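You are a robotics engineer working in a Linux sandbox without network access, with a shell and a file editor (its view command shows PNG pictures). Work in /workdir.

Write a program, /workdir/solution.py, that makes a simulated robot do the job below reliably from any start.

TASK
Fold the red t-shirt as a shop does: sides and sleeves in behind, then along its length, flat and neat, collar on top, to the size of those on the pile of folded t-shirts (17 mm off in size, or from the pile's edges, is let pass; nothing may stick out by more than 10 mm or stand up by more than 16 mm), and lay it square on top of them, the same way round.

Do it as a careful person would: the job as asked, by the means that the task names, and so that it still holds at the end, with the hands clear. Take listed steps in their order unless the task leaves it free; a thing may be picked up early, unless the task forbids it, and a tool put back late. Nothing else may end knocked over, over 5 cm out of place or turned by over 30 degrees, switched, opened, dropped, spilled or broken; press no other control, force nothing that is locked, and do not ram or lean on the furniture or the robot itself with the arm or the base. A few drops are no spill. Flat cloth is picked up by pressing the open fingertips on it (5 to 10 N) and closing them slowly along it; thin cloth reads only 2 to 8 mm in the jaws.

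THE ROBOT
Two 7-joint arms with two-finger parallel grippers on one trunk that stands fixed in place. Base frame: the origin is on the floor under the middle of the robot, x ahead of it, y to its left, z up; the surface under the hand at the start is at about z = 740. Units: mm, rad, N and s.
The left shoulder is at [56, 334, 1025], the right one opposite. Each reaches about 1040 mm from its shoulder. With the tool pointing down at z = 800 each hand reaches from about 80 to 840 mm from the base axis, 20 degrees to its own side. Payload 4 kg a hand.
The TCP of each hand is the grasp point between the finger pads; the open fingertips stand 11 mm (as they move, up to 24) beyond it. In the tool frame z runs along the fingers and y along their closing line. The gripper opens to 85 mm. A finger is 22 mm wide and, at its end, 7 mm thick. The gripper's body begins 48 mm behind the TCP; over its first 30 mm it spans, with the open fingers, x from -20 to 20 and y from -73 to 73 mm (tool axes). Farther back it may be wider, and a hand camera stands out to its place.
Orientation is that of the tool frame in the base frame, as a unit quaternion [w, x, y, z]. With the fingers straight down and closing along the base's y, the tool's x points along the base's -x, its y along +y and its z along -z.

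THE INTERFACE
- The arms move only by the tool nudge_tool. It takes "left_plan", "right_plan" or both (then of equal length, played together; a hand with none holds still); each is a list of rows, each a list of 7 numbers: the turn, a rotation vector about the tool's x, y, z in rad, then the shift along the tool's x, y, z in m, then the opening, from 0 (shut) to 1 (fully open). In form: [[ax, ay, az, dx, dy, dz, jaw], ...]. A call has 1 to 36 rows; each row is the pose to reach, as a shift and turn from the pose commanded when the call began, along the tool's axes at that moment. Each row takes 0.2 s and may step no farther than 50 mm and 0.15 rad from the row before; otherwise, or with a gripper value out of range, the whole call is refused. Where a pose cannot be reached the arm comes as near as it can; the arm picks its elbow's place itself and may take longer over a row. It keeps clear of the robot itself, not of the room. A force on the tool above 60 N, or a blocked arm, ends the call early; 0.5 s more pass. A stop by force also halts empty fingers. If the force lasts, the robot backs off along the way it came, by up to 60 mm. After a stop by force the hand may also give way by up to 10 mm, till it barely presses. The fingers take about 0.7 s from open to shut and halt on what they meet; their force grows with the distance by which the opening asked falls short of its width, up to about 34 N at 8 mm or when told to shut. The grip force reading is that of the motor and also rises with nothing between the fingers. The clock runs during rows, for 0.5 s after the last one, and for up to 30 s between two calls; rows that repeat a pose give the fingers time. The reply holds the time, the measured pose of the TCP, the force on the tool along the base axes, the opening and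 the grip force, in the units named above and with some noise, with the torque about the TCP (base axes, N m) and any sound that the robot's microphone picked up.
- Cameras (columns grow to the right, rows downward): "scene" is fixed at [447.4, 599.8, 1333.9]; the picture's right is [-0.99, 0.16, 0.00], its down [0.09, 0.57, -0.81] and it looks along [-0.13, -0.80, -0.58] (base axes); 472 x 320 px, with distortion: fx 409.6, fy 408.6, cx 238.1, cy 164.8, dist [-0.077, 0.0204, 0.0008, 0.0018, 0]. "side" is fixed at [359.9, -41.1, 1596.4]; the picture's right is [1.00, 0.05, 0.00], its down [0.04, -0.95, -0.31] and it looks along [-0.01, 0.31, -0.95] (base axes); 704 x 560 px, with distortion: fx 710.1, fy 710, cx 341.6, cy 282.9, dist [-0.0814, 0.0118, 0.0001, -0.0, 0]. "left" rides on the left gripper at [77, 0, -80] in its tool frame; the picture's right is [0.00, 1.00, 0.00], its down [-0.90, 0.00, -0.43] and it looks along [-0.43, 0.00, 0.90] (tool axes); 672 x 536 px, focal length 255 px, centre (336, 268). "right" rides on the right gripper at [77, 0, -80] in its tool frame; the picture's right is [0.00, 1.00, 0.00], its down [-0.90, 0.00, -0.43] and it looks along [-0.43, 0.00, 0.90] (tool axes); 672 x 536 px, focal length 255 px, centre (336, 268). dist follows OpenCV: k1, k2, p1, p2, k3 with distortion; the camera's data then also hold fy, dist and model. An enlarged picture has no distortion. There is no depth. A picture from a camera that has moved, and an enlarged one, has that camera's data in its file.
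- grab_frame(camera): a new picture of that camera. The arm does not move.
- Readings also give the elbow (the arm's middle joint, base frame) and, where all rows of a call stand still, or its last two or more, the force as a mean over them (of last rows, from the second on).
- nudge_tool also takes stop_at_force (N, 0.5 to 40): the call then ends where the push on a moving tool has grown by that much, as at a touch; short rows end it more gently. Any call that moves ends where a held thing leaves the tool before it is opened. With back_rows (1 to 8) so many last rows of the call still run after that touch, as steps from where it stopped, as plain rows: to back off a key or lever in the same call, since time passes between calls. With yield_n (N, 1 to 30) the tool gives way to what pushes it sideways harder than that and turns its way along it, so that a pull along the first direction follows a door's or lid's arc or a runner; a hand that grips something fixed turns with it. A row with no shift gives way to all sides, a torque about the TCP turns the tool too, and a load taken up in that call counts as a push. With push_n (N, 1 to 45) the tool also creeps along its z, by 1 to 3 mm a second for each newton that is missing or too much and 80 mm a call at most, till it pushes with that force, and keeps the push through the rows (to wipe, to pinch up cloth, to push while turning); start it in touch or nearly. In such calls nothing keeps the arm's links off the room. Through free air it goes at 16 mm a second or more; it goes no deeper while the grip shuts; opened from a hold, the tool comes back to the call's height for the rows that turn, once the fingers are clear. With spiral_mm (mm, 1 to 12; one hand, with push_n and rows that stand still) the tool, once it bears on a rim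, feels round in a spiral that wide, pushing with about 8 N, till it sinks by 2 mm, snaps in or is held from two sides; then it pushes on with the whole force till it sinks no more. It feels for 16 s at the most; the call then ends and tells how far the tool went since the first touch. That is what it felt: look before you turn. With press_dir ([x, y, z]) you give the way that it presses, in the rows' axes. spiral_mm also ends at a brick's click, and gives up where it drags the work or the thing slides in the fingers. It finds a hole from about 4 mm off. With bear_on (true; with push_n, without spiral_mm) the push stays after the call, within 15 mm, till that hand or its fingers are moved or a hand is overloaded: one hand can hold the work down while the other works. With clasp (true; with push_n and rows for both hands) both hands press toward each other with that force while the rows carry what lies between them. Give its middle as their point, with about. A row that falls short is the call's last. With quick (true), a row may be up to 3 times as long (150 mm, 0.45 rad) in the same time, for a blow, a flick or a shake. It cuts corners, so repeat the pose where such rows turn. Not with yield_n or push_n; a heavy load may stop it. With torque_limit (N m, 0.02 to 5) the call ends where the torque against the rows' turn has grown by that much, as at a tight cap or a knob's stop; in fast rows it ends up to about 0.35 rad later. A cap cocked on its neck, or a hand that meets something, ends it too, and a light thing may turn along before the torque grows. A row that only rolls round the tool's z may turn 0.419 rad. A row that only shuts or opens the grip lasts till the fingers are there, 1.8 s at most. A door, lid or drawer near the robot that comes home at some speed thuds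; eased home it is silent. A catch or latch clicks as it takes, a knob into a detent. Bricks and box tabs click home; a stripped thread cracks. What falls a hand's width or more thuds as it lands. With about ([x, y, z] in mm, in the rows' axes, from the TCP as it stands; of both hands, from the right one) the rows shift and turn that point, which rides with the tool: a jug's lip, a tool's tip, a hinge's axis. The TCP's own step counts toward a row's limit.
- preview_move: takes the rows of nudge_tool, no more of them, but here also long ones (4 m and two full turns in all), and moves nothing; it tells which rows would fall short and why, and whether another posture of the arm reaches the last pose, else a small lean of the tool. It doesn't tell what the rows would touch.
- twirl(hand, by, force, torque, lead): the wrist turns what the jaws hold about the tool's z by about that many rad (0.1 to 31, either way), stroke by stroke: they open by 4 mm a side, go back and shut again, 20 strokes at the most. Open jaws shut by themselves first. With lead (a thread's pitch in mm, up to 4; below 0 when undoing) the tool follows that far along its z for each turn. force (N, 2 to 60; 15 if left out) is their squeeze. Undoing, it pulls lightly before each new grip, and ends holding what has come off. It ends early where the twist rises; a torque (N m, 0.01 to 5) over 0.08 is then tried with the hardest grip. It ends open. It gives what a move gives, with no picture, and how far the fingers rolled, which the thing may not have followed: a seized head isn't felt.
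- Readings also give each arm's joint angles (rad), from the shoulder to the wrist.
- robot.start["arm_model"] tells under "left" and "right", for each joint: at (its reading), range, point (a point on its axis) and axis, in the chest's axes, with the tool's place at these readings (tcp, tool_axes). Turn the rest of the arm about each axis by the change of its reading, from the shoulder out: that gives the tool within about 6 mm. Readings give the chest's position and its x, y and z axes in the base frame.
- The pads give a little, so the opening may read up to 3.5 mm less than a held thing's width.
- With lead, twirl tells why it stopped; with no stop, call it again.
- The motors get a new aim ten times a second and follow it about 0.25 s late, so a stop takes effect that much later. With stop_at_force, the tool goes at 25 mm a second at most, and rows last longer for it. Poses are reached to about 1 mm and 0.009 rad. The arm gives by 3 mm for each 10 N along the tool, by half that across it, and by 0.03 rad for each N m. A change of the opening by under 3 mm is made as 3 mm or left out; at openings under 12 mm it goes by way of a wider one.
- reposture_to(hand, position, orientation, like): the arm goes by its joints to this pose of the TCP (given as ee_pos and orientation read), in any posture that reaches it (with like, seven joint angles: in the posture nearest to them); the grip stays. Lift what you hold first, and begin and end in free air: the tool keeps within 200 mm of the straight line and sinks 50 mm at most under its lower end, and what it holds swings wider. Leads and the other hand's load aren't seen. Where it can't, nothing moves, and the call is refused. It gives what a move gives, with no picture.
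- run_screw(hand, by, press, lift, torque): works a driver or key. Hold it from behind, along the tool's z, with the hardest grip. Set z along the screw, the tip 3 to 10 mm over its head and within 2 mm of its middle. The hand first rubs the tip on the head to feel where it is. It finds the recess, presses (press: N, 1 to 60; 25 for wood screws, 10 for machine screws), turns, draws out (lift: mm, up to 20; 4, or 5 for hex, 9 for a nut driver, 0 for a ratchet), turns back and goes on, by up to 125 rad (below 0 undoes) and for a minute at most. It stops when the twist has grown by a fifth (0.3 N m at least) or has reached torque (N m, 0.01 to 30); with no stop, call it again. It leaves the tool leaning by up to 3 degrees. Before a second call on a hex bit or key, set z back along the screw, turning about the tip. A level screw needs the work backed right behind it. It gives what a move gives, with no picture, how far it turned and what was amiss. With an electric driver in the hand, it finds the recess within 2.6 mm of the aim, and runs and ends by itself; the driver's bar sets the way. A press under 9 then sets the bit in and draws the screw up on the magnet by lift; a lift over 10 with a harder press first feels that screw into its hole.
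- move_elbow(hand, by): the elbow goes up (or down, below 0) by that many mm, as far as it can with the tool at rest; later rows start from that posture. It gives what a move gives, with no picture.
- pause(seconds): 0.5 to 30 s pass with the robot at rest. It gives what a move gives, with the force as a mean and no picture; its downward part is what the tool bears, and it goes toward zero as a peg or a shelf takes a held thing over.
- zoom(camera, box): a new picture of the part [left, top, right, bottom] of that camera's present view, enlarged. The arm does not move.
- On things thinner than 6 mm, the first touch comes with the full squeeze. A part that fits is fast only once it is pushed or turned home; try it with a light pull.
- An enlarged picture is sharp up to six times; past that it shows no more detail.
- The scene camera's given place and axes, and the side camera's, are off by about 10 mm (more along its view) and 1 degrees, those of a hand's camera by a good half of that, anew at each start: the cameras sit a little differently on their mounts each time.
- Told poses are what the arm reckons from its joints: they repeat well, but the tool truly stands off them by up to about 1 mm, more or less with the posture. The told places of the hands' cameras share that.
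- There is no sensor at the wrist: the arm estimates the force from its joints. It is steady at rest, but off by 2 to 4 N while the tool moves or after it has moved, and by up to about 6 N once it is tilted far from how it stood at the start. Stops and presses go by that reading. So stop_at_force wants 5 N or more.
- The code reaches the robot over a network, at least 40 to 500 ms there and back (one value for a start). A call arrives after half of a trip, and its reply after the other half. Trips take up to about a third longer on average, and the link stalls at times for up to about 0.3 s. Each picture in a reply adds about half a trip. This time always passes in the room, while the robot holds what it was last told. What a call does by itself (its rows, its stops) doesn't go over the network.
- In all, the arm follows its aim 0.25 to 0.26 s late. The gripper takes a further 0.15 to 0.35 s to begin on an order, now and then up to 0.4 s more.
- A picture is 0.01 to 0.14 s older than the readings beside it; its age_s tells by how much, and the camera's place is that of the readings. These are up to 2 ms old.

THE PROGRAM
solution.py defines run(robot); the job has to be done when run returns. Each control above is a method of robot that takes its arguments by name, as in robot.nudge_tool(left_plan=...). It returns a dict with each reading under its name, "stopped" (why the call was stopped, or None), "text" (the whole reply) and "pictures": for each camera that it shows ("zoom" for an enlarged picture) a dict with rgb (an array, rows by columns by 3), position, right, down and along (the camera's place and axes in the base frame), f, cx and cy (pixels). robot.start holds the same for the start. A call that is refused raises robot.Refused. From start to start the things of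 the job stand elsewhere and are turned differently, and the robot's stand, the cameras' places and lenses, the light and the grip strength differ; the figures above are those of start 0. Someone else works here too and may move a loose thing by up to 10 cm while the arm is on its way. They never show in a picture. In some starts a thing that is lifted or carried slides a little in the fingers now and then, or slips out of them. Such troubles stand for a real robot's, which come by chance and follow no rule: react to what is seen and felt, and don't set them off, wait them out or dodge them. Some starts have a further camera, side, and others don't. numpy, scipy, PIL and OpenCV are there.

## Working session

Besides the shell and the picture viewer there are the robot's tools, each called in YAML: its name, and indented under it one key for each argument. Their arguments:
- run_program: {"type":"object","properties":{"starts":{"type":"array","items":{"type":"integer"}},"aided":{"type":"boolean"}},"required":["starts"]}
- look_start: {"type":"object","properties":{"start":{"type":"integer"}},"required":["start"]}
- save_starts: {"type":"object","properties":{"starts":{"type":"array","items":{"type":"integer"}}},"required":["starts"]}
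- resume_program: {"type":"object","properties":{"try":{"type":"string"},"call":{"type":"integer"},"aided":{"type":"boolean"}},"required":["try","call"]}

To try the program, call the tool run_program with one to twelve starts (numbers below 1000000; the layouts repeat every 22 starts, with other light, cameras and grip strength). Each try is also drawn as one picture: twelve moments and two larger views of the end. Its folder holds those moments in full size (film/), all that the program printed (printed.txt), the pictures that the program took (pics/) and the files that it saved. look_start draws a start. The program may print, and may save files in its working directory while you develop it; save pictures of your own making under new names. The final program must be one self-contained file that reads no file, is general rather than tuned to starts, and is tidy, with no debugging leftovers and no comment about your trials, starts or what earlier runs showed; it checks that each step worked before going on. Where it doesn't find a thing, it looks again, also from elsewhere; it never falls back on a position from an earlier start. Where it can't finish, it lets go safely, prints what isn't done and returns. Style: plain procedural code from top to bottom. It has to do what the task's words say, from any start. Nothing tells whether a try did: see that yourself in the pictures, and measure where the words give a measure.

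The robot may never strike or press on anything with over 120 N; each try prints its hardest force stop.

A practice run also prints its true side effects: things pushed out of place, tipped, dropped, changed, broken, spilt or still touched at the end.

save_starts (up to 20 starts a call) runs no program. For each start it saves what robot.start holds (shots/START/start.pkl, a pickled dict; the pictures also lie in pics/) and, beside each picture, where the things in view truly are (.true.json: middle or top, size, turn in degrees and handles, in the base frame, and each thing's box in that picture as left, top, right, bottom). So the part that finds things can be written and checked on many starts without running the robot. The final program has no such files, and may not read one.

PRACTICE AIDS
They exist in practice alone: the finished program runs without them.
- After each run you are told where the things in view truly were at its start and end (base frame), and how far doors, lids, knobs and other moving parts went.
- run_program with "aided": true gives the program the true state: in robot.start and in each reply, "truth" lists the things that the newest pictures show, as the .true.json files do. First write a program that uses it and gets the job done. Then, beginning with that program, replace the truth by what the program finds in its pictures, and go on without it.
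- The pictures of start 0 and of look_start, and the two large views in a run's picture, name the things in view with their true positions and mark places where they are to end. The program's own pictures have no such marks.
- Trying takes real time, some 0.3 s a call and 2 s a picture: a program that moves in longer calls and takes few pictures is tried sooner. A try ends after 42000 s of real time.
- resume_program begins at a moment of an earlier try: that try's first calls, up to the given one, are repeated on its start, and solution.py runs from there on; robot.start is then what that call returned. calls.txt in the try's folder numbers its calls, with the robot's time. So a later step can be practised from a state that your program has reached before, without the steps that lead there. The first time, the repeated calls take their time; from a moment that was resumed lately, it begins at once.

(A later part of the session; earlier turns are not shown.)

View /workdir/tmp/m.jpg

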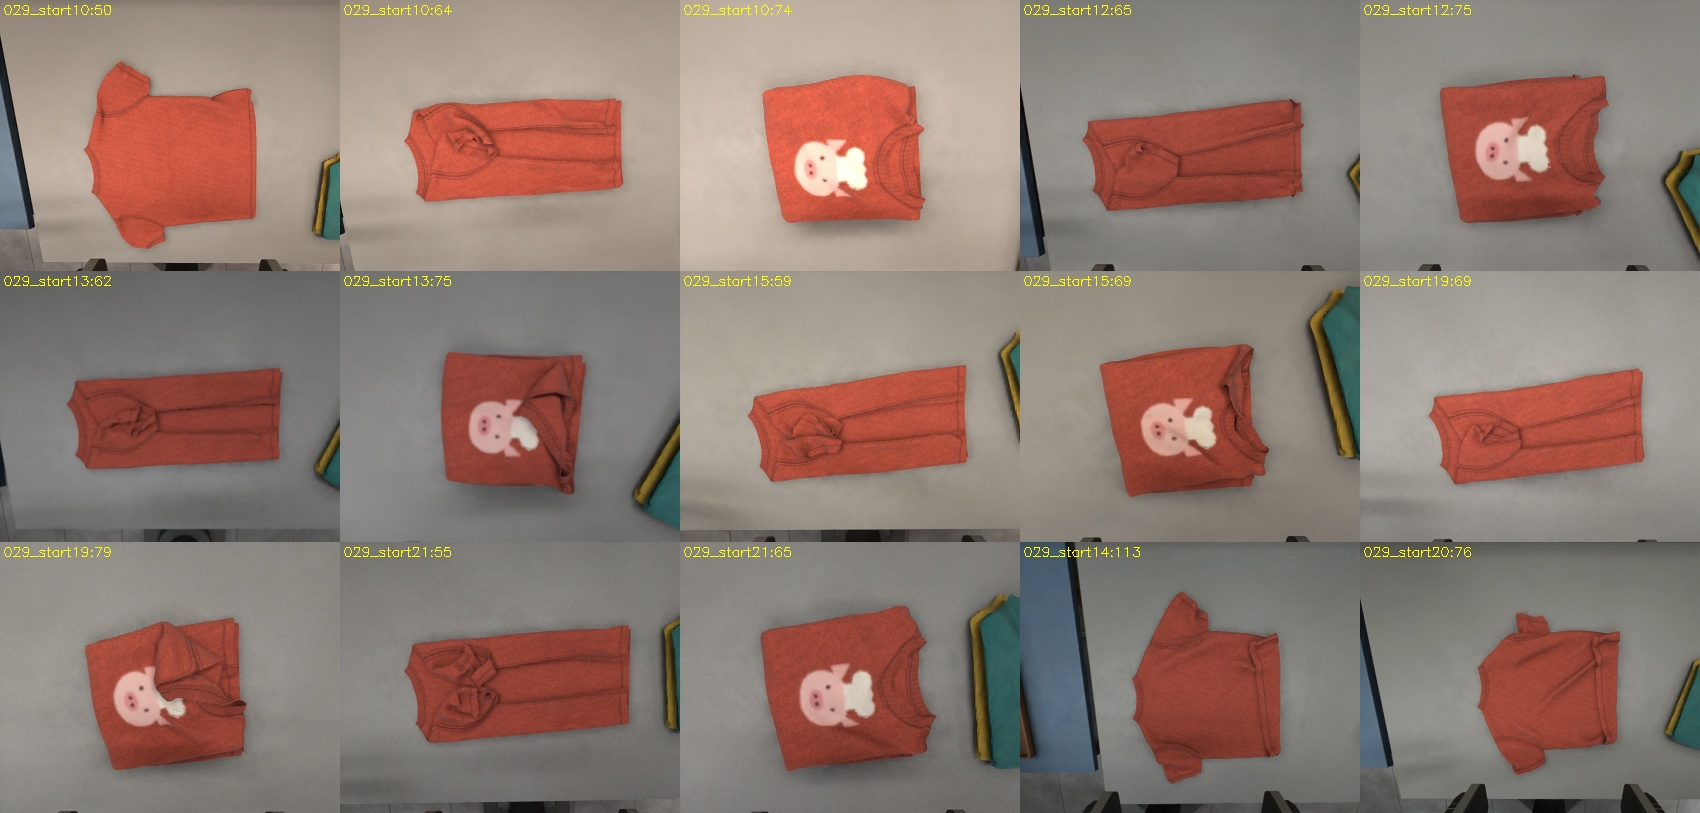

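```bash
cd /workdir && wc -l src/*.py && cat mk.sh && cat src/a_motion.py
```

```text
  223 src/a_motion.py
  100 src/b_vision.py
  140 src/c_shapes.py
   92 src/d_look.py
  246 src/e_cloth.py
   82 src/f_fold.py
   50 src/g_pile.py
  933 total
#!/bin/bash
cat src/[a-z]_*.py dev/hooks.py ${1:+dev/$1.py} > solution.py; python3 -m py_compile solution.py; date
"""Spread the red t-shirt out, fold it as a shop does and lay it on the pile."""
import re
from types import SimpleNamespace

import cv2
import numpy as np
from scipy.optimize import least_squares
from scipy.spatial import cKDTree
from scipy.spatial.transform import Rotation

TABLE_Z = 740.0
HANDS = ("left", "right")
SIDE = {"left": 1, "right": -1}
SHOULDER = {hand: np.array([58.0, 332.0 * SIDE[hand], 1025.0]) for hand in HANDS}
UPPER_ARM, FOREARM = 421.0, 314.0
WRIST_TO_TIP, TCP_TO_TIP = 334.0, 24.0
# Outermost points of a hand, in its tool frame from the fingertips.
HAND_HULL = np.array([[100, 25, -100], [100, -25, -100], [-85, 25, -100], [-85, -25, -100],
                      [0, 68, -65], [0, -68, -65], [0, 0, -340.0]])

PILE_HEIGHT = 42.0
# The flat shirt as (distance down from the neck, distance across from its middle).
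SHIRT_LENGTH, BODY_HALF = 433.0, 157.0
HALF_SHIRT = np.array([[14, 0], [11, 28], [0, 52], [12, 60], [36, 125], [100, 249], [186, 199],
                       [174, BODY_HALF], [SHIRT_LENGTH, BODY_HALF]])
FLAT_SHIRT = np.vstack([HALF_SHIRT * [1, -1], HALF_SHIRT[:0:-1]])
SLEEVE_LEVEL = 125.0
LAY_ANGLE = -85.0
FOLD_ALLOWANCE = {"left": 13.0, "right": 17.0}
LENGTH_ALLOWANCE = 80.0

# A way point is [x, y, height of the fingertips over the table, yaw, lean x, lean y, jaw].
XY, HEIGHT, YAW, LEAN, JAW = slice(0, 2), 2, 3, slice(4, 6), 6

world = SimpleNamespace()


class Setback(Exception):
    """A step did not work; the hands let go and the shirt is looked at afresh."""


# ---------------------------------------------------------------- geometry

def unit(vector):
    return np.asarray(vector, float) / max(np.linalg.norm(vector), 1e-9)


def heading(vector):
    return np.degrees(np.arctan2(vector[1], vector[0]))


def toward(degrees):
    return np.array([np.cos(np.radians(degrees)), np.sin(np.radians(degrees))])


def nearest_turn(degrees, wanted, period):
    return degrees + period * np.round((wanted - degrees) / period)


# ---------------------------------------------------------------- moving the arms

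def waypoint(xy, height, yaw=0.0, lean=(0, 0), jaw=0.0):
    return np.array([xy[0], xy[1], height, yaw, lean[0], lean[1], jaw], float)


def changed(point, up=0.0, shift=(0, 0), jaw=None):
    return waypoint(point[XY] + shift, point[HEIGHT] + up, point[YAW], point[LEAN],
                    point[JAW] if jaw is None else jaw)


def tool_rotation(yaw, lean):
    """Fingers down with the camera toward yaw, then swung by |lean| degrees toward lean."""
    swing = Rotation.from_rotvec(np.radians([lean[1], -lean[0], 0]))
    return swing * Rotation.from_euler("xz", [180, yaw], degrees=True)


def measured_pose(hand):
    w, x, y, z = world.reading[hand + "_orientation"]
    return np.array(world.reading[hand + "_ee_pos"], float), Rotation.from_quat([x, y, z, w])


def measured_waypoint(hand, yaw_near, jaw):
    position, rotation = measured_pose(hand)
    along = rotation.apply([0, 0, 1])
    lean = np.degrees(np.arccos(min(1.0, -along[2]))) * unit(along[:2])
    yaw = heading((tool_rotation(0, lean) * tool_rotation(0, (0, 0))).inv().apply(rotation.apply([1, 0, 0])))
    tip = position + TCP_TO_TIP * along
    return waypoint(tip, tip[2] - TABLE_Z, nearest_turn(yaw, yaw_near, 360), lean, jaw)


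def reachable(hand, tip, rotation):
    """Whether the arm, elbow up, takes this pose with the hand clear of the wall."""
    along = rotation.apply([0, 0, 1])
    wrist = tip - WRIST_TO_TIP * along - SHOULDER[hand]
    distance = np.linalg.norm(wrist)
    if not 285 < distance < 716 or np.hypot(*wrist[:2]) < 215:
        return False
    if tip[0] + rotation.apply(HAND_HULL)[:, 0].max() > world.far - 15:
        return False
    out = wrist / distance
    bend = np.arccos((distance ** 2 + FOREARM ** 2 - UPPER_ARM ** 2) / (2 * distance * FOREARM))
    forearm = out * np.cos(bend) - unit([0, 0, 1] - out * out[2]) * np.sin(bend)
    return forearm @ along > np.cos(np.radians(105))


def tool_pose(hand, point):
    """TCP pose of a way point, leaning further to or from the shoulder only as reach demands."""
    tip = np.array([*point[XY], TABLE_Z + point[HEIGHT]])
    out = unit(point[XY] - SHOULDER[hand][:2])
    for extra in sorted(range(-50, 86), key=abs):
        rotation = tool_rotation(point[YAW], point[LEAN] + extra * out)
        if reachable(hand, tip, rotation):
            return tip - rotation.apply([0, 0, TCP_TO_TIP]), rotation
    raise Setback(f"the {hand} hand can't reach {tip.round()}")


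def rows_along(paths, steps):
    """Cut the hands' paths into equally many rows of (position, rotation, jaw)."""
    rows = {hand: [] for hand in paths}
    for leg, step in enumerate(steps):
        turn = 0.35 if step > 45 else 0.13
        count, excess = 0, 2.0
        while excess > 1:
            count = max(count + 1, int(count * excess))
            if count > 90:
                raise Setback("no smooth way there")
            cut = {}
            for hand, path in paths.items():
                points = np.linspace(path[leg - 1] if leg else world.at[hand], path[leg], count + 1)
                cut[hand] = [(*tool_pose(hand, point), point[JAW]) for point in points]
            excess = max(max(np.linalg.norm(b[0] - a[0]) / step, (a[1].inv() * b[1]).magnitude() / turn)
                         for poses in cut.values() for a, b in zip(poses, poses[1:]))
        for hand in paths:
            rows[hand] += cut[hand][1:]
    return rows


def plans_from_here(rows, quick):
    """Rows as nudge_tool takes them, led in from where the hands truly are."""
    plans = {}
    for hand, poses in rows.items():
        position, rotation = measured_pose(hand)
        back = rotation.inv()
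        plans[hand] = np.array([[*(back * r).as_rotvec(), *back.apply(p - position) / 1000, jaw]
                                for p, r, jaw in poses])
    gap = max(max(np.linalg.norm(plan[0, :3]) / 0.148, np.linalg.norm(plan[0, 3:6]) / 0.049)
              for plan in plans.values())
    lead = int(gap / (3 if quick else 1))
    shares = np.ones((lead, 7))
    shares[:, :6] = np.arange(1, lead + 1)[:, None] / (lead + 1)
    return {hand + "_plan": np.vstack([shares * plan[0], plan])[:36].tolist() for hand, plan in plans.items()}, lead


def move(paths, step=45):
    """Take one hand or both along way points; step is mm a row, one number or one for each leg."""
    paths = {hand: np.atleast_2d(path) for hand, path in paths.items()}
    steps = np.broadcast_to(step, max(map(len, paths.values())))
    quick = bool(steps.max() > 45)
    rows = rows_along(paths, steps)
    hitches = 0
    while any(rows.values()):
        plans, lead = plans_from_here(rows, quick)
        world.reading = world.robot.nudge_tool(**plans, quick=quick)
        stopped = world.reading["stopped"]
        short = re.search(r"out of reach.*?row (\d+)", world.reading["text"])
        hitches += bool(short)
        if stopped or hitches > 2:
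            for hand, path in paths.items():
                jaw = world.reading[hand + "_gripper_width"] / 85
                world.at[hand] = measured_waypoint(hand, (world.at[hand][YAW] + path[-1][YAW]) / 2,
                                                   min(jaw, 1.0) if jaw > 0.2 else 0.0)
            raise Setback(stopped or "an arm fell short")
        if short:
            raise_elbows()
        done = max(0, (int(short[1]) - 1 if short else 36) - lead)
        rows = {hand: poses[done:] for hand, poses in rows.items()}
    for hand, path in paths.items():
        world.at[hand] = path[-1].copy()


def raise_elbows():
    for hand in HANDS:
        try:
            world.reading = world.robot.move_elbow(hand=hand, by=200)
        except world.robot.Refused:
            continue


def reposture(hand, point):
    """Go to a way point with the elbow up and all rolling joints mid-range."""
    position, rotation = tool_pose(hand, point)
    along = rotation.apply([0, 0, 1])
    wrist = position - (WRIST_TO_TIP - TCP_TO_TIP) * along - SHOULDER[hand]
    distance, bearing = np.linalg.norm(wrist), np.radians(heading(wrist))
    elbow = np.arccos((distance ** 2 - UPPER_ARM ** 2 - FOREARM ** 2) / (2 * UPPER_ARM * FOREARM))
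    shoulder = (np.arccos(wrist[2] / distance)
                - np.arccos((distance ** 2 + UPPER_ARM ** 2 - FOREARM ** 2) / (2 * distance * UPPER_ARM)))
    like = np.array([-SIDE[hand] * bearing, shoulder, 0, elbow, 0, np.arccos(along[2]) - shoulder - elbow,
                     SIDE[hand] * (bearing - np.radians(point[YAW]))])
    world.reading = world.robot.reposture_to(hand=hand, position=position.tolist(), like=like.tolist(),
                                             orientation=np.roll(rotation.as_quat(), 1).tolist())
    world.at[hand] = point.copy()


def untwist(hand, point):
    """Bring an arm whose elbow has wandered back to its working posture, if there is a way."""
    joints = world.reading[hand + "_joint angles"]
    if abs(joints[2]) + abs(joints[4]) < 1.0 and joints[5] > 0:
        return
    for via in (point, parked(hand)):
        try:
            reposture(hand, via)
        except world.robot.Refused:
            world.log("refused", hand, joints)
            continue
        move({hand: point}, 120)
        return


def parked(hand):
    return waypoint((400, 380 * SIDE[hand]), 260, jaw=world.at[hand][JAW])
```

```bash
cd /workdir && cat src/e_cloth.py
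```

```text
# ---------------------------------------------------------------- handling cloth

def holds(hand):
    return world.at[hand][JAW] == 0 and world.reading[hand + "_gripper_width"] > 0.5


def both(pairs):
    """A list of {hand: way point} as {hand: list of way points}."""
    return {hand: [pair[hand] for pair in pairs] for hand in pairs[0]}


def pair_of(left_xy, right_xy):
    """Two spots as their middle, the direction from the right one to the left one, and their distance."""
    return ((left_xy + right_xy) / 2, nearest_turn(heading(left_xy - right_xy), 90, 360),
            np.linalg.norm(left_xy - right_xy))


def held_pair():
    return pair_of(world.at["left"][XY], world.at["right"][XY])


def abreast(middle, height, across, span, lean=(0, 0), spread=0.0, pitch=0.0):
    """Both hands `span` apart, the left toward `across`, each turned as it took hold.

    Their fingers slant toward each other by `spread`, and the left one's also ahead by `pitch`."""
    slant = {"left": pitch * toward(across - 90) - spread * toward(across), "right": spread * toward(across)}
    return {hand: waypoint(middle + SIDE[hand] * span / 2 * toward(across), height,
                           across + world.grip_yaw[hand], lean + slant[hand]) for hand in HANDS}


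def pinch(spots, inward):
    """Press the open fingertips on the cloth and shut them; after a miss, once more farther in."""
    move({hand: [changed(spot, 150), changed(spot, 60)] for hand, spot in spots.items()}, 110)
    for _ in range(2):
        paths = {}
        for hand, spot in spots.items():
            width_rise, closing_rise = abs(tool_pose(hand, spot)[1].as_matrix()[2, :2])
            low = changed(spot, 1 + 9 * width_rise + (3 + 25 * spot[JAW]) * closing_rise)
            paths[hand] = [changed(low, 14), low, low, changed(low, jaw=0)]
        move(paths, [45, 7.5, 7.5, 7.5])
        spots = {hand: changed(spot, -1, 6 * inward[hand]) for hand, spot in spots.items() if not holds(hand)}
        if not spots:
            return
        move({hand: [changed(spot, 25, jaw=0), changed(spot, 25), changed(spot, 25)] for hand, spot in spots.items()})
    raise Setback("the cloth wasn't caught")


def pinch_edge(left_xy, right_xy, inward, spread=0.0):
    """Pinch two spots on one edge, the jaws closing across that edge."""
    middle, across, span = pair_of(left_xy, right_xy)
    world.grip_yaw = {hand: nearest_turn(0, -30 * SIDE[hand] - (across + LAY_ANGLE + 90) / 2, 180) for hand in HANDS}
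    spots = abreast(middle, 0, across, span, spread=spread)
    pinch({hand: changed(spot, jaw=0.4) for hand, spot in spots.items()}, dict.fromkeys(HANDS, inward))


def pinch_sides(left_xy, right_xy, height=0.0, spread=0.0, pitch=0.0):
    """Pinch two opposite edges, the jaws closing along the line between the hands."""
    middle, across, span = pair_of(left_xy, right_xy)
    world.grip_yaw = dict.fromkeys(HANDS, -90)
    spots = abreast(middle, height, across, span, spread=spread, pitch=pitch)
    pinch({hand: changed(spot, jaw=0.45) for hand, spot in spots.items()},
          {hand: -SIDE[hand] * toward(across) for hand in HANDS})


def carry(paths, step=45):
    move(paths, step)
    if not all(holds(hand) for hand in paths):
        raise Setback("the cloth slipped out")


def release(hands=HANDS, jaw=0.3):
    """Open the jaws and draw back along the fingers."""
    paths = {}
    for hand in hands:
        opened = changed(world.at[hand], jaw=jaw)
        back = -tool_pose(hand, opened)[1].apply([0, 0, 1])
        paths[hand] = [opened] + [changed(opened, way * back[2], way * back[:2]) for way in (12, 30, 70)]
    move(paths)


def let_go():
    """Bring whatever still hangs from the hands down on the free part of the table, and open them."""
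    holding = [hand for hand in HANDS if holds(hand)]
    for hand in set(HANDS) - set(holding):
        opened = changed(world.at[hand], jaw=max(world.at[hand][JAW], 0.4))
        move({hand: [opened, changed(opened, max(0, 150 - opened[HEIGHT])), changed(parked(hand), jaw=0.4)]}, 90)
    if holding:
        shift = world.place - np.mean([world.at[hand][XY] for hand in holding], axis=0)
        over = {hand: changed(world.at[hand], shift=shift) for hand in holding}
        move({hand: [point, changed(point, 50 - point[HEIGHT])] for hand, point in over.items()})
        release(holding, 0.5)


# ---------------------------------------------------------------- spreading the shirt out

def corner_spot(hand, corner):
    yaw = nearest_turn(heading(corner.inward) + 90, heading(corner.spot - SHOULDER[hand][:2]), 180)
    return waypoint(corner.spot, 0, yaw, jaw=0.4)


def within_reach(corners):
    """The corners that lie where a hand can be set down on the table."""
    pile = world.pile.outline.astype(np.float32)
    return [corner for corner in corners
            if world.near + 10 < corner.spot[0] < min(world.far - 45, 900) and corner.spot[1] < world.left - 10
            and cv2.pointPolygonTest(pile, tuple(corner.spot), True) < -45]


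def lay_toward_robot():
    """Lift what both hands hold till it hangs free, and lay it down trailing behind them."""
    middle, across, span = held_pair()
    world.grip_yaw = {hand: world.at[hand][YAW] - across for hand in HANDS}
    end = np.array([max(world.near + 40, 320), min(world.place[1] + 30, world.left - 40 - span / 2)])
    start = np.array([min(world.far - 110, 810), end[1]])
    carry(both([abreast(middle, 150, across, span), abreast((middle + start) / 2, 400, (across + 90) / 2, span),
                abreast(start, 420, 90, span), abreast(start, 420, 90, span), abreast(start, 400, 90, span),
                abreast(end, 15, 90, span)]), 60)
    release(jaw=0.45)


def draw_out(shirt):
    """Draw the shirt out by a cuff or another corner, take its farthest corner too, and lay it down spread."""
    corners = within_reach(corners_of(shirt))
    if not corners:
        raise Setback("no corner of the shirt lies within reach")
    cuff = stitched_edge(shirt, corners, 35, 115)
    first = max(cuff or corners, key=lambda corner: np.linalg.norm(corner.tip - shirt.outline.mean(0)) / 300 + max(
        stitched_share(shirt, corner.index - 30, corner.index - 4),
        stitched_share(shirt, corner.index + 4, corner.index + 30)))
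    move({"right": changed(parked("right"), shift=(0, min(0, first.spot[1])))}, 120)
    pinch({"left": corner_spot("left", first)}, {"left": first.inward})
    end = np.array([world.place[0] - 30, world.place[1] + 260])
    start, yaw = end - (0, 430), world.at["left"][YAW]
    carry({"left": [waypoint(shirt.outline.mean(0), 250, yaw), waypoint(start, 480), waypoint(start, 480),
                    waypoint(start, 440), waypoint(end, 25)]})
    corners = within_reach(corners_of(find_shirt(end - (0, 240))))
    second = max(corners, key=lambda corner: np.linalg.norm(corner.tip - end) + 0.3 * corner.turn, default=None)
    if second is None or np.linalg.norm(second.spot - end) < 220:
        raise Setback("the shirt didn't draw out")
    pinch({"right": corner_spot("right", second)}, {"right": second.inward})
    lay_toward_robot()


def spread_by_tip(shirt, last_held):
    """Take the corner that hung lowest and the farther of those held last, and lay the shirt down anew."""
    corners = within_reach(corners_of(shirt))
    tip = max(corners, key=lambda corner: corner.tip[0] + 0.5 * min(corner.turn, 90))
    held = max(last_held, key=lambda xy: np.linalg.norm(xy - tip.tip))
    other = min(corners, key=lambda corner: np.linalg.norm(corner.tip - held))
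    if np.linalg.norm(tip.spot - other.spot) < 220:
        raise Setback("no two corners lie far enough apart")
    taken = dict(zip(HANDS, sorted((tip, other), key=lambda corner: -corner.spot @ toward(80))))
    pinch({hand: corner_spot(hand, taken[hand]) for hand in HANDS}, {hand: taken[hand].inward for hand in HANDS})
    lay_toward_robot()


def lay_across(way, hanging, spread=0.0):
    """Lift what both hands hold till it hangs free, and lay it across the table, the hands leading that way."""
    middle, across, span = held_pair()
    final = LAY_ANGLE + 90
    end = world.place + (hanging - SHIRT_LENGTH / 2) * way
    start, turning = end - (hanging + 45) * way, np.array([500, world.place[1]])
    path = [abreast(middle + 40 * unit(turning - middle), 160, across, span)]
    path += [abreast(turning, hanging + 45, angle, span)
             for angle in np.linspace(across, final, 2 + int(abs(across - final) / 20))]
    path += [abreast(start, hanging + above, final, span + 6, spread=spread) for above in (40, 35, 30, 25, 20)]
    path += [abreast(end - 45 * way, 30, final, span + 6, -15 * way, spread),
             abreast(end, 8, final, span + 6, -20 * way, spread / 2)]
    carry(both(path))
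    release(jaw=0.35)


def lay_by_hem(hem):
    """Hang the shirt up by the two corners of its hem, which opens the shoulders."""
    along, inward = frame(heading(hem[1].tip - hem[0].tip))
    spots = [hem[1].tip + 13 * inward - 15 * along, hem[0].tip + 13 * inward + 15 * along]
    pinch_edge(*sorted(spots, key=lambda xy: -xy @ toward(65)), inward)
    lay_across(toward(LAY_ANGLE), SHIRT_LENGTH - 18)


def lay_by_shoulders(shirt):
    """Hang the open shirt up by the tops of its sleeves, which smooths sleeves and hem."""
    spots = [shirt.origin + np.array([12 - reach_at(shirt.local, 0, -1, out, 3), out]) @ shirt.axes
             for out in (BODY_HALF, -BODY_HALF)]
    pinch_edge(*sorted(spots, key=lambda xy: -xy @ toward(65)), shirt.axes[0])
    lay_across(-toward(LAY_ANGLE), SHIRT_LENGTH - 66, -25 * (world.variant == 2))


def turn_over(shirt):
    """Hang the open shirt up by its hem and turn it round before laying it down."""
    spots = [shirt.origin + np.array([reach_at(shirt.local, 0, 1, 0.9 * out) - 20, out]) @ shirt.axes
             for out in (14 - BODY_HALF, BODY_HALF - 14)]
    pinch_sides(*sorted(spots, key=lambda xy: -xy @ toward(130)))
    lay_across(toward(LAY_ANGLE), SHIRT_LENGTH - 18)


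def flat_pose(shirt, angles=range(0, 360, 6)):
    """Fit the flat shirt's pattern; adds its origin, its axes and the outline in those axes."""
    shirt.origin, shirt.angle = fit_pattern(shirt.outline, FLAT_SHIRT, angles)
    shirt.axes = frame(shirt.angle)
    shirt.local = (shirt.outline - shirt.origin) @ shirt.axes.T
    return shirt


def edges_in_place(shirt):
    """Whether the shirt lies open, and whether it lies flat: with all its edges on the pattern's."""
    edge = evenly(FLAT_SHIRT, 6)
    gaps = cKDTree(shirt.local).query(edge)[0]
    shoulders, body = gaps[(edge[:, 0] < 100) & (abs(edge[:, 1]) < 150)], gaps[edge[:, 0] > 215]
    sleeves = min(reach_at(shirt.local, 1, sign, SLEEVE_LEVEL) for sign in (1, -1))
    return (shoulders.max() < 30 and np.median(body) < 20,
            shoulders.max() < 14 and body.max() < 22 and np.percentile(body, 85) < 9 and sleeves > BODY_HALF + 20)


def spread_out():
    """Work on the shirt till it lies flat, face down and across the table."""
    last_held, tips_taken, hem_taken = None, 0, False
    for _ in range(20):
        try:
            shirt = flat_pose(find_shirt(world.place + (20, 0)))
            lies_open, lies_flat = edges_in_place(shirt)
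            off_place = np.linalg.norm(shirt.origin + SHIRT_LENGTH / 2 * shirt.axes[0] - world.place)
            hem = stitched_edge(shirt, within_reach(corners_of(shirt)), 1.84 * BODY_HALF, 2.16 * BODY_HALF)
            held, last_held, just_by_hem, hem_taken = last_held, None, hem_taken, False
            if lies_open and shirt.printed > 1500:
                turn_over(shirt)
                hem_taken = True
            elif lies_flat and not (just_by_hem and world.variant) and abs(shirt.angle - LAY_ANGLE) < 15 and off_place < 50:
                return shirt
            elif lies_open:
                lay_by_shoulders(shirt)
            elif hem and not just_by_hem:
                lay_by_hem(hem)
                hem_taken = True
            elif held and tips_taken < 2 and shirt.area > 70000:
                spread_by_tip(shirt, held)
                last_held, tips_taken = [world.at[hand][XY] for hand in HANDS], tips_taken + 1
            else:
                draw_out(shirt)
                last_held, tips_taken = [world.at[hand][XY] for hand in HANDS], 0
        except Setback as setback:
            print("Taking hold anew:", setback)
            let_go()
    raise Setback("the shirt doesn't come to lie flat")
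```

```bash
cd /workdir && cat src/f_fold.py src/g_pile.py dev/hooks.py
```

```text
# ---------------------------------------------------------------- folding

def fold_over(travels, way, height, end_lean):
    """Swing the pinched edge over in an arc, each hand by its travel, and let it fall flat."""
    paths = {}
    for hand, travel in travels.items():
        start = world.at[hand]
        paths[hand] = [waypoint(start[XY] + travel * (1 - np.cos(np.pi * share)) / 2 * way,
                                start[HEIGHT] + 0.36 * travel * np.sin(np.pi * share) + height * share,
                                start[YAW], start[LEAN] - end_lean * share * way)
                       for share in (*np.linspace(0, 1, 13)[1:], 1)]
    carry(paths)
    release()


def fold_side(shirt, sign, creases):
    """Fold a side with its sleeve onto the back; creases: how far out the fold lies at sleeve and hem."""
    inward = -sign * shirt.axes[1]
    levels = {"left": SLEEVE_LEVEL, "right": reach_at(shirt.local, 0, 1, sign * (BODY_HALF - 20)) - 20}
    spots, travels = {}, {}
    for hand, crease in zip(HANDS, creases):
        out = reach_at(shirt.local, 1, sign, levels[hand], 3) - 11
        yaw = nearest_turn(shirt.angle, -90 * SIDE[hand], 180)
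        spots[hand] = waypoint(shirt.origin + np.array([levels[hand], sign * out]) @ shirt.axes, 0, yaw, jaw=0.37)
        travels[hand] = 2 * (out - crease - FOLD_ALLOWANCE[hand])
    pinch(spots, dict.fromkeys(HANDS, inward))
    fold_over(travels, inward, 12, 35)


def fold_sides(shirt):
    """Fold both sides in, the second to the pile's width from the first; gives the strip."""
    widths = np.array([world.pile.size[1], world.pile.size[1] - 6])
    fold_side(shirt, 1, widths / 2)
    shirt = flat_pose(find_shirt(world.place, 280, 6), shirt.angle + np.arange(-12, 13, 3))
    first = np.array([reach_at(shirt.local, 1, 1, level) for level in (SLEEVE_LEVEL, SHIRT_LENGTH - 30)])
    world.log("first", first)
    if abs(first - widths / 2).max() > 22:
        raise Setback("the first side isn't folded straight")
    fold_side(shirt, -1, widths - first)
    strip = find_shirt(world.place, 260, 8)
    strip.local = (strip.outline - shirt.origin) @ shirt.axes.T
    levels = np.arange(50, 411, 20)
    sides = np.array([[reach_at(strip.local, 1, sign, level) for level in levels] for sign in (1, -1)])
    world.log("sides", sides[:, ::2].round(), sides.sum(0)[::2].round())
    if abs(sides.sum(0) - world.pile.size[1]).max() > 30:
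        raise Setback("the sides aren't folded to the pile's width")
    slope, offset = np.polyfit(levels, (sides[0] - sides[1]) / 2, 1)
    strip.origin, strip.axes = shirt.origin + offset * shirt.axes[1], frame(shirt.angle + np.degrees(slope))
    strip.local = (strip.outline - strip.origin) @ strip.axes.T
    return strip


def find_packet(middle, collar_near, base=0.0):
    shirt = find_shirt(middle, 180, base + 9)
    packet = folded_shape(shirt.outline, collar_near)
    packet.printed = shirt.printed
    return packet


def pat(spots, yaw, base):
    """Press the folded shirt down with the right hand's fingertips at each of these spots."""
    path = []
    for xy in spots:
        low = waypoint(xy, base + 9, yaw, jaw=0.3)
        path += [changed(low, 42), low, low, changed(low, 42)]
    move({"right": changed(path[0], 60)}, 120)
    move({"right": path})


def fold_length(strip):
    """Fold the shoulders over onto the hem, so that the collar lies on top; gives the packet."""
    collar, hem = strip.local[:, 0].min(), strip.local[:, 0].max()
    edges = [sign * (reach_at(strip.local, 1, sign, collar + 45) - 17) for sign in (1, -1)]
    pinch_edge(*(strip.origin + np.array([collar + 33, edge]) @ strip.axes for edge in edges), strip.axes[0], 6)
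    fold_over(dict.fromkeys(HANDS, 2 * world.pile.size[0] - LENGTH_ALLOWANCE), strip.axes[0], 20, 25)
    packet = find_packet(strip.origin + (hem - 90) * strip.axes[0], heading(strip.axes[0]))
    if abs(packet.size - world.pile.size).max() > 35:
        raise Setback("the folded shirt hasn't the pile's size")
    pat(packet.middle + [[18 - packet.size[0] / 2, out] for out in (68, -68, 23, -23)] @ packet.axes, packet.angle + 90, 0)
    return find_packet(packet.middle, packet.angle)


# ---------------------------------------------------------------- laying it on the pile

def carry_packet(packet, base):
    """Take the packet by the middles of its sides, where it stays flat, and set it square on the pile."""
    pile, spread = world.pile, 15
    edges = np.array([sign * (reach_at(packet.local, 1, sign, 0, 12) - 12) for sign in (1, -1)])
    middle, across, span = pair_of(*(packet.middle + np.outer(edges, packet.axes[1])))
    end, final, _ = pair_of(*(pile.middle + np.outer(edges, pile.axes[1])))
    left_end = waypoint(end + span / 2 * pile.axes[1], PILE_HEIGHT + 8, pile.angle, -spread * pile.axes[1])
    along = tool_pose("left", left_end)[1].apply([0, 0, 1])
    pitch = np.degrees(np.arcsin(along[:2] @ pile.axes[0]))
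    world.log("pitch", pitch, along)
    pinch_sides(*(packet.middle + np.outer(edges, packet.axes[1])), base - 1, spread, pitch)
    above = PILE_HEIGHT + 85
    path = [abreast(middle + (end - middle) * share, above, across + (final - across) * share, span,
                    spread=spread, pitch=pitch) for share in np.linspace(0, 1, 2 + int(abs(final - across) / 12))]
    path += [abreast(end, PILE_HEIGHT + 7, final, span, spread=spread, pitch=pitch)]
    carry(both(path), [30] * (len(path) - 1) + [12])
    release(jaw=0.35)


def lay_on_pile(packet):
    find_pile(world.pile.middle)
    pile = world.pile
    carry_packet(packet, 0)
    packet = find_packet(pile.middle, pile.angle, PILE_HEIGHT)
    grid = [[ahead, out * (-1) ** row] for row, ahead in enumerate((0, 40, 75, -45, -90)) for out in (-62, 0, 62)]
    pat(packet.middle + grid @ packet.axes, packet.angle, PILE_HEIGHT)
    find_packet(pile.middle, pile.angle, PILE_HEIGHT)
    for offset in (70, -70):
        move({"right": viewpoint(pile.middle + (-40, offset), 330, 0, 15)}, 120)
        close_up(pile.middle, 160, 60)


def lies_square():
    return True


def run(robot):
    world.robot, world.reading = robot, robot.start
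    world.at = {hand: measured_waypoint(hand, 0, 1.0) for hand in HANDS}
    world.correction, world.far, world.left = np.zeros(6), np.inf, np.inf
    survey()
    for _ in range(1):
        try:
            lay_on_pile(fold_length(fold_sides(spread_out())))
            if lies_square():
                break
        except Setback as setback:
            print("Starting over:", setback)


# ================================================================ dev hooks
import time as _time, sys as _sys, traceback as _tb, pickle as _pk
np.set_printoptions(precision=1, suppress=True, linewidth=200)
_T0=_time.time()
def _log(*a): print('[%s %.0fs r%.0f]'%(getattr(world,'calls',0),world.reading['time_s'],_time.time()-_T0),*[round(x,1) if isinstance(x,float) else (x.round(1).tolist() if isinstance(x,np.ndarray) else x) for x in a])
world.log=_log
class _Spy:
    def __init__(s,r): s._r=r; s.start=r.start; s.Refused=r.Refused; world.calls=0; s.saved={}
    def __getattr__(s,n):
        def f(**k):
            r=getattr(s._r,n)(**k); world.calls+=1
            if n=='nudge_tool':
                ex=[l[:200] for l in r['text'].split('\n') if not l.startswith(('left_','right_','chest','time_s','stops so far','left joints','right joints'))]
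                if ex: _log('  NOTE',ex,r['left_ee_pos'],r['right_ee_pos'],np.array(r['left_joint angles']),np.array(r['right_joint angles']))
                F=max(np.linalg.norm(r[h+'_ft_force']) for h in HANDS)
                if F>20: _log('  FORCE',r['left_ft_force'],r['right_ft_force'])
            if n=='zoom':
                s.saved[world.calls]={k:v for k,v in vars(world).items() if k not in('robot','reading','log')}; s.saved[world.calls]['at']=dict(world.at)
                _pk.dump(s.saved,open('world.pkl','wb'))
                for t in r.get('truth',[]):
                    if 'red' in t['name'] and hasattr(world,'place'): _log('  truth',np.array(t['own_corners']).astype(int).tolist(),t['neck'],'open',t['lies_open'],'top',t['top_z'],'corners',np.array(t['corners']).astype(int)[:,:2].tolist())
            return r
        return f
def _wrap(name,after=None):
    g=globals()[name]
    def f(*a,**k):
        if after is None: _log(name)
        r=g(*a,**k)
        if after: _log(' ',name,*after(r,*a))
        return r
    globals()[name]=f
for _n in 'draw_out spread_by_tip lay_by_hem lay_by_shoulders turn_over fold_length lay_on_pile'.split(): _wrap(_n)
_wrap('pinch',lambda r,sp,*a:[(h[0],sp[h][:2].round().tolist(),world.reading[h+'_gripper_width'],world.reading[h+'_ft_force'][2]) for h in sp])
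_wrap('camera_correction',lambda r,*a:[world.dbg[0],np.round(world.dbg[1:],2).tolist()])
_wrap('find_pile',lambda r,*a:[world.pile.middle,float(world.pile.angle),world.pile.size,world.place,float(world.near),float(world.far),float(world.left)])
_wrap('edges_in_place',lambda r,s:[bool(r[0]),bool(r[1]),'area',s.area,'print',s.printed,s.origin,float(s.angle),[int(reach_at(s.local,1,g,SLEEVE_LEVEL)) for g in(1,-1)]])
_PILES=[[531.0, -301.0, 25.0], [638.0, -524.0, 21.0], [587.0, -322.0, -2.0], [441.0, -292.0, -18.0], [576.0, -537.0, 27.0], [540.0, -384.0, -24.0], [529.0, -536.0, 14.0], [638.0, -275.0, -24.0], [386.0, -342.0, 17.0], [580.0, -483.0, -20.0], [449.0, -464.0, 1.0], [676.0, -420.0, 22.0], [465.0, -430.0, 32.0], [545.0, -408.0, -23.0], [497.0, -727.0, -25.0], [611.0, -383.0, 22.0], [664.0, -405.0, -2.0], [537.0, -431.0, -7.0], [636.0, -457.0, 11.0], [566.0, -488.0, 7.0], [526.0, -443.0, -16.0], [572.0, -369.0, 9.0]]
def _fp(r,*a):
    o=[r.middle,float(r.angle),r.size,'w',[int(reach_at(r.local,1,1,t)+reach_at(r.local,1,-1,t)) for t in(-95,0,80)]]
    if len(a)>2 and a[2]:
        P=_PILES[world.layout]; l=(r.outline-P[:2])@frame(P[2]).T; o+=['vs true pile',l.min(0),l.max(0),float(r.angle-P[2])]
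    return o
_wrap('find_packet',_fp)
def _sv(r):
    world.layout=int(np.argmin(np.linalg.norm(np.array(_PILES)[:,:2]-world.pile.middle,axis=1))); world.variant=world.layout%3
    P=_PILES[world.layout]; return ['layout',world.layout,'variant',world.variant,'err',world.pile.middle-P[:2],float(world.pile.angle-P[2])]
_wrap('survey',_sv)
_pinch=pinch
def pinch(spots,inward):
    try: _pinch(spots,inward)
    except Setback: _log('  pinch failed',{h:s.round().tolist() for h,s in spots.items()}); raise
_run=run
def run(robot):
    try: _run(_Spy(robot))
    except Exception: _tb.print_exc(file=_sys.stdout)
    print("\n"*3000)
```

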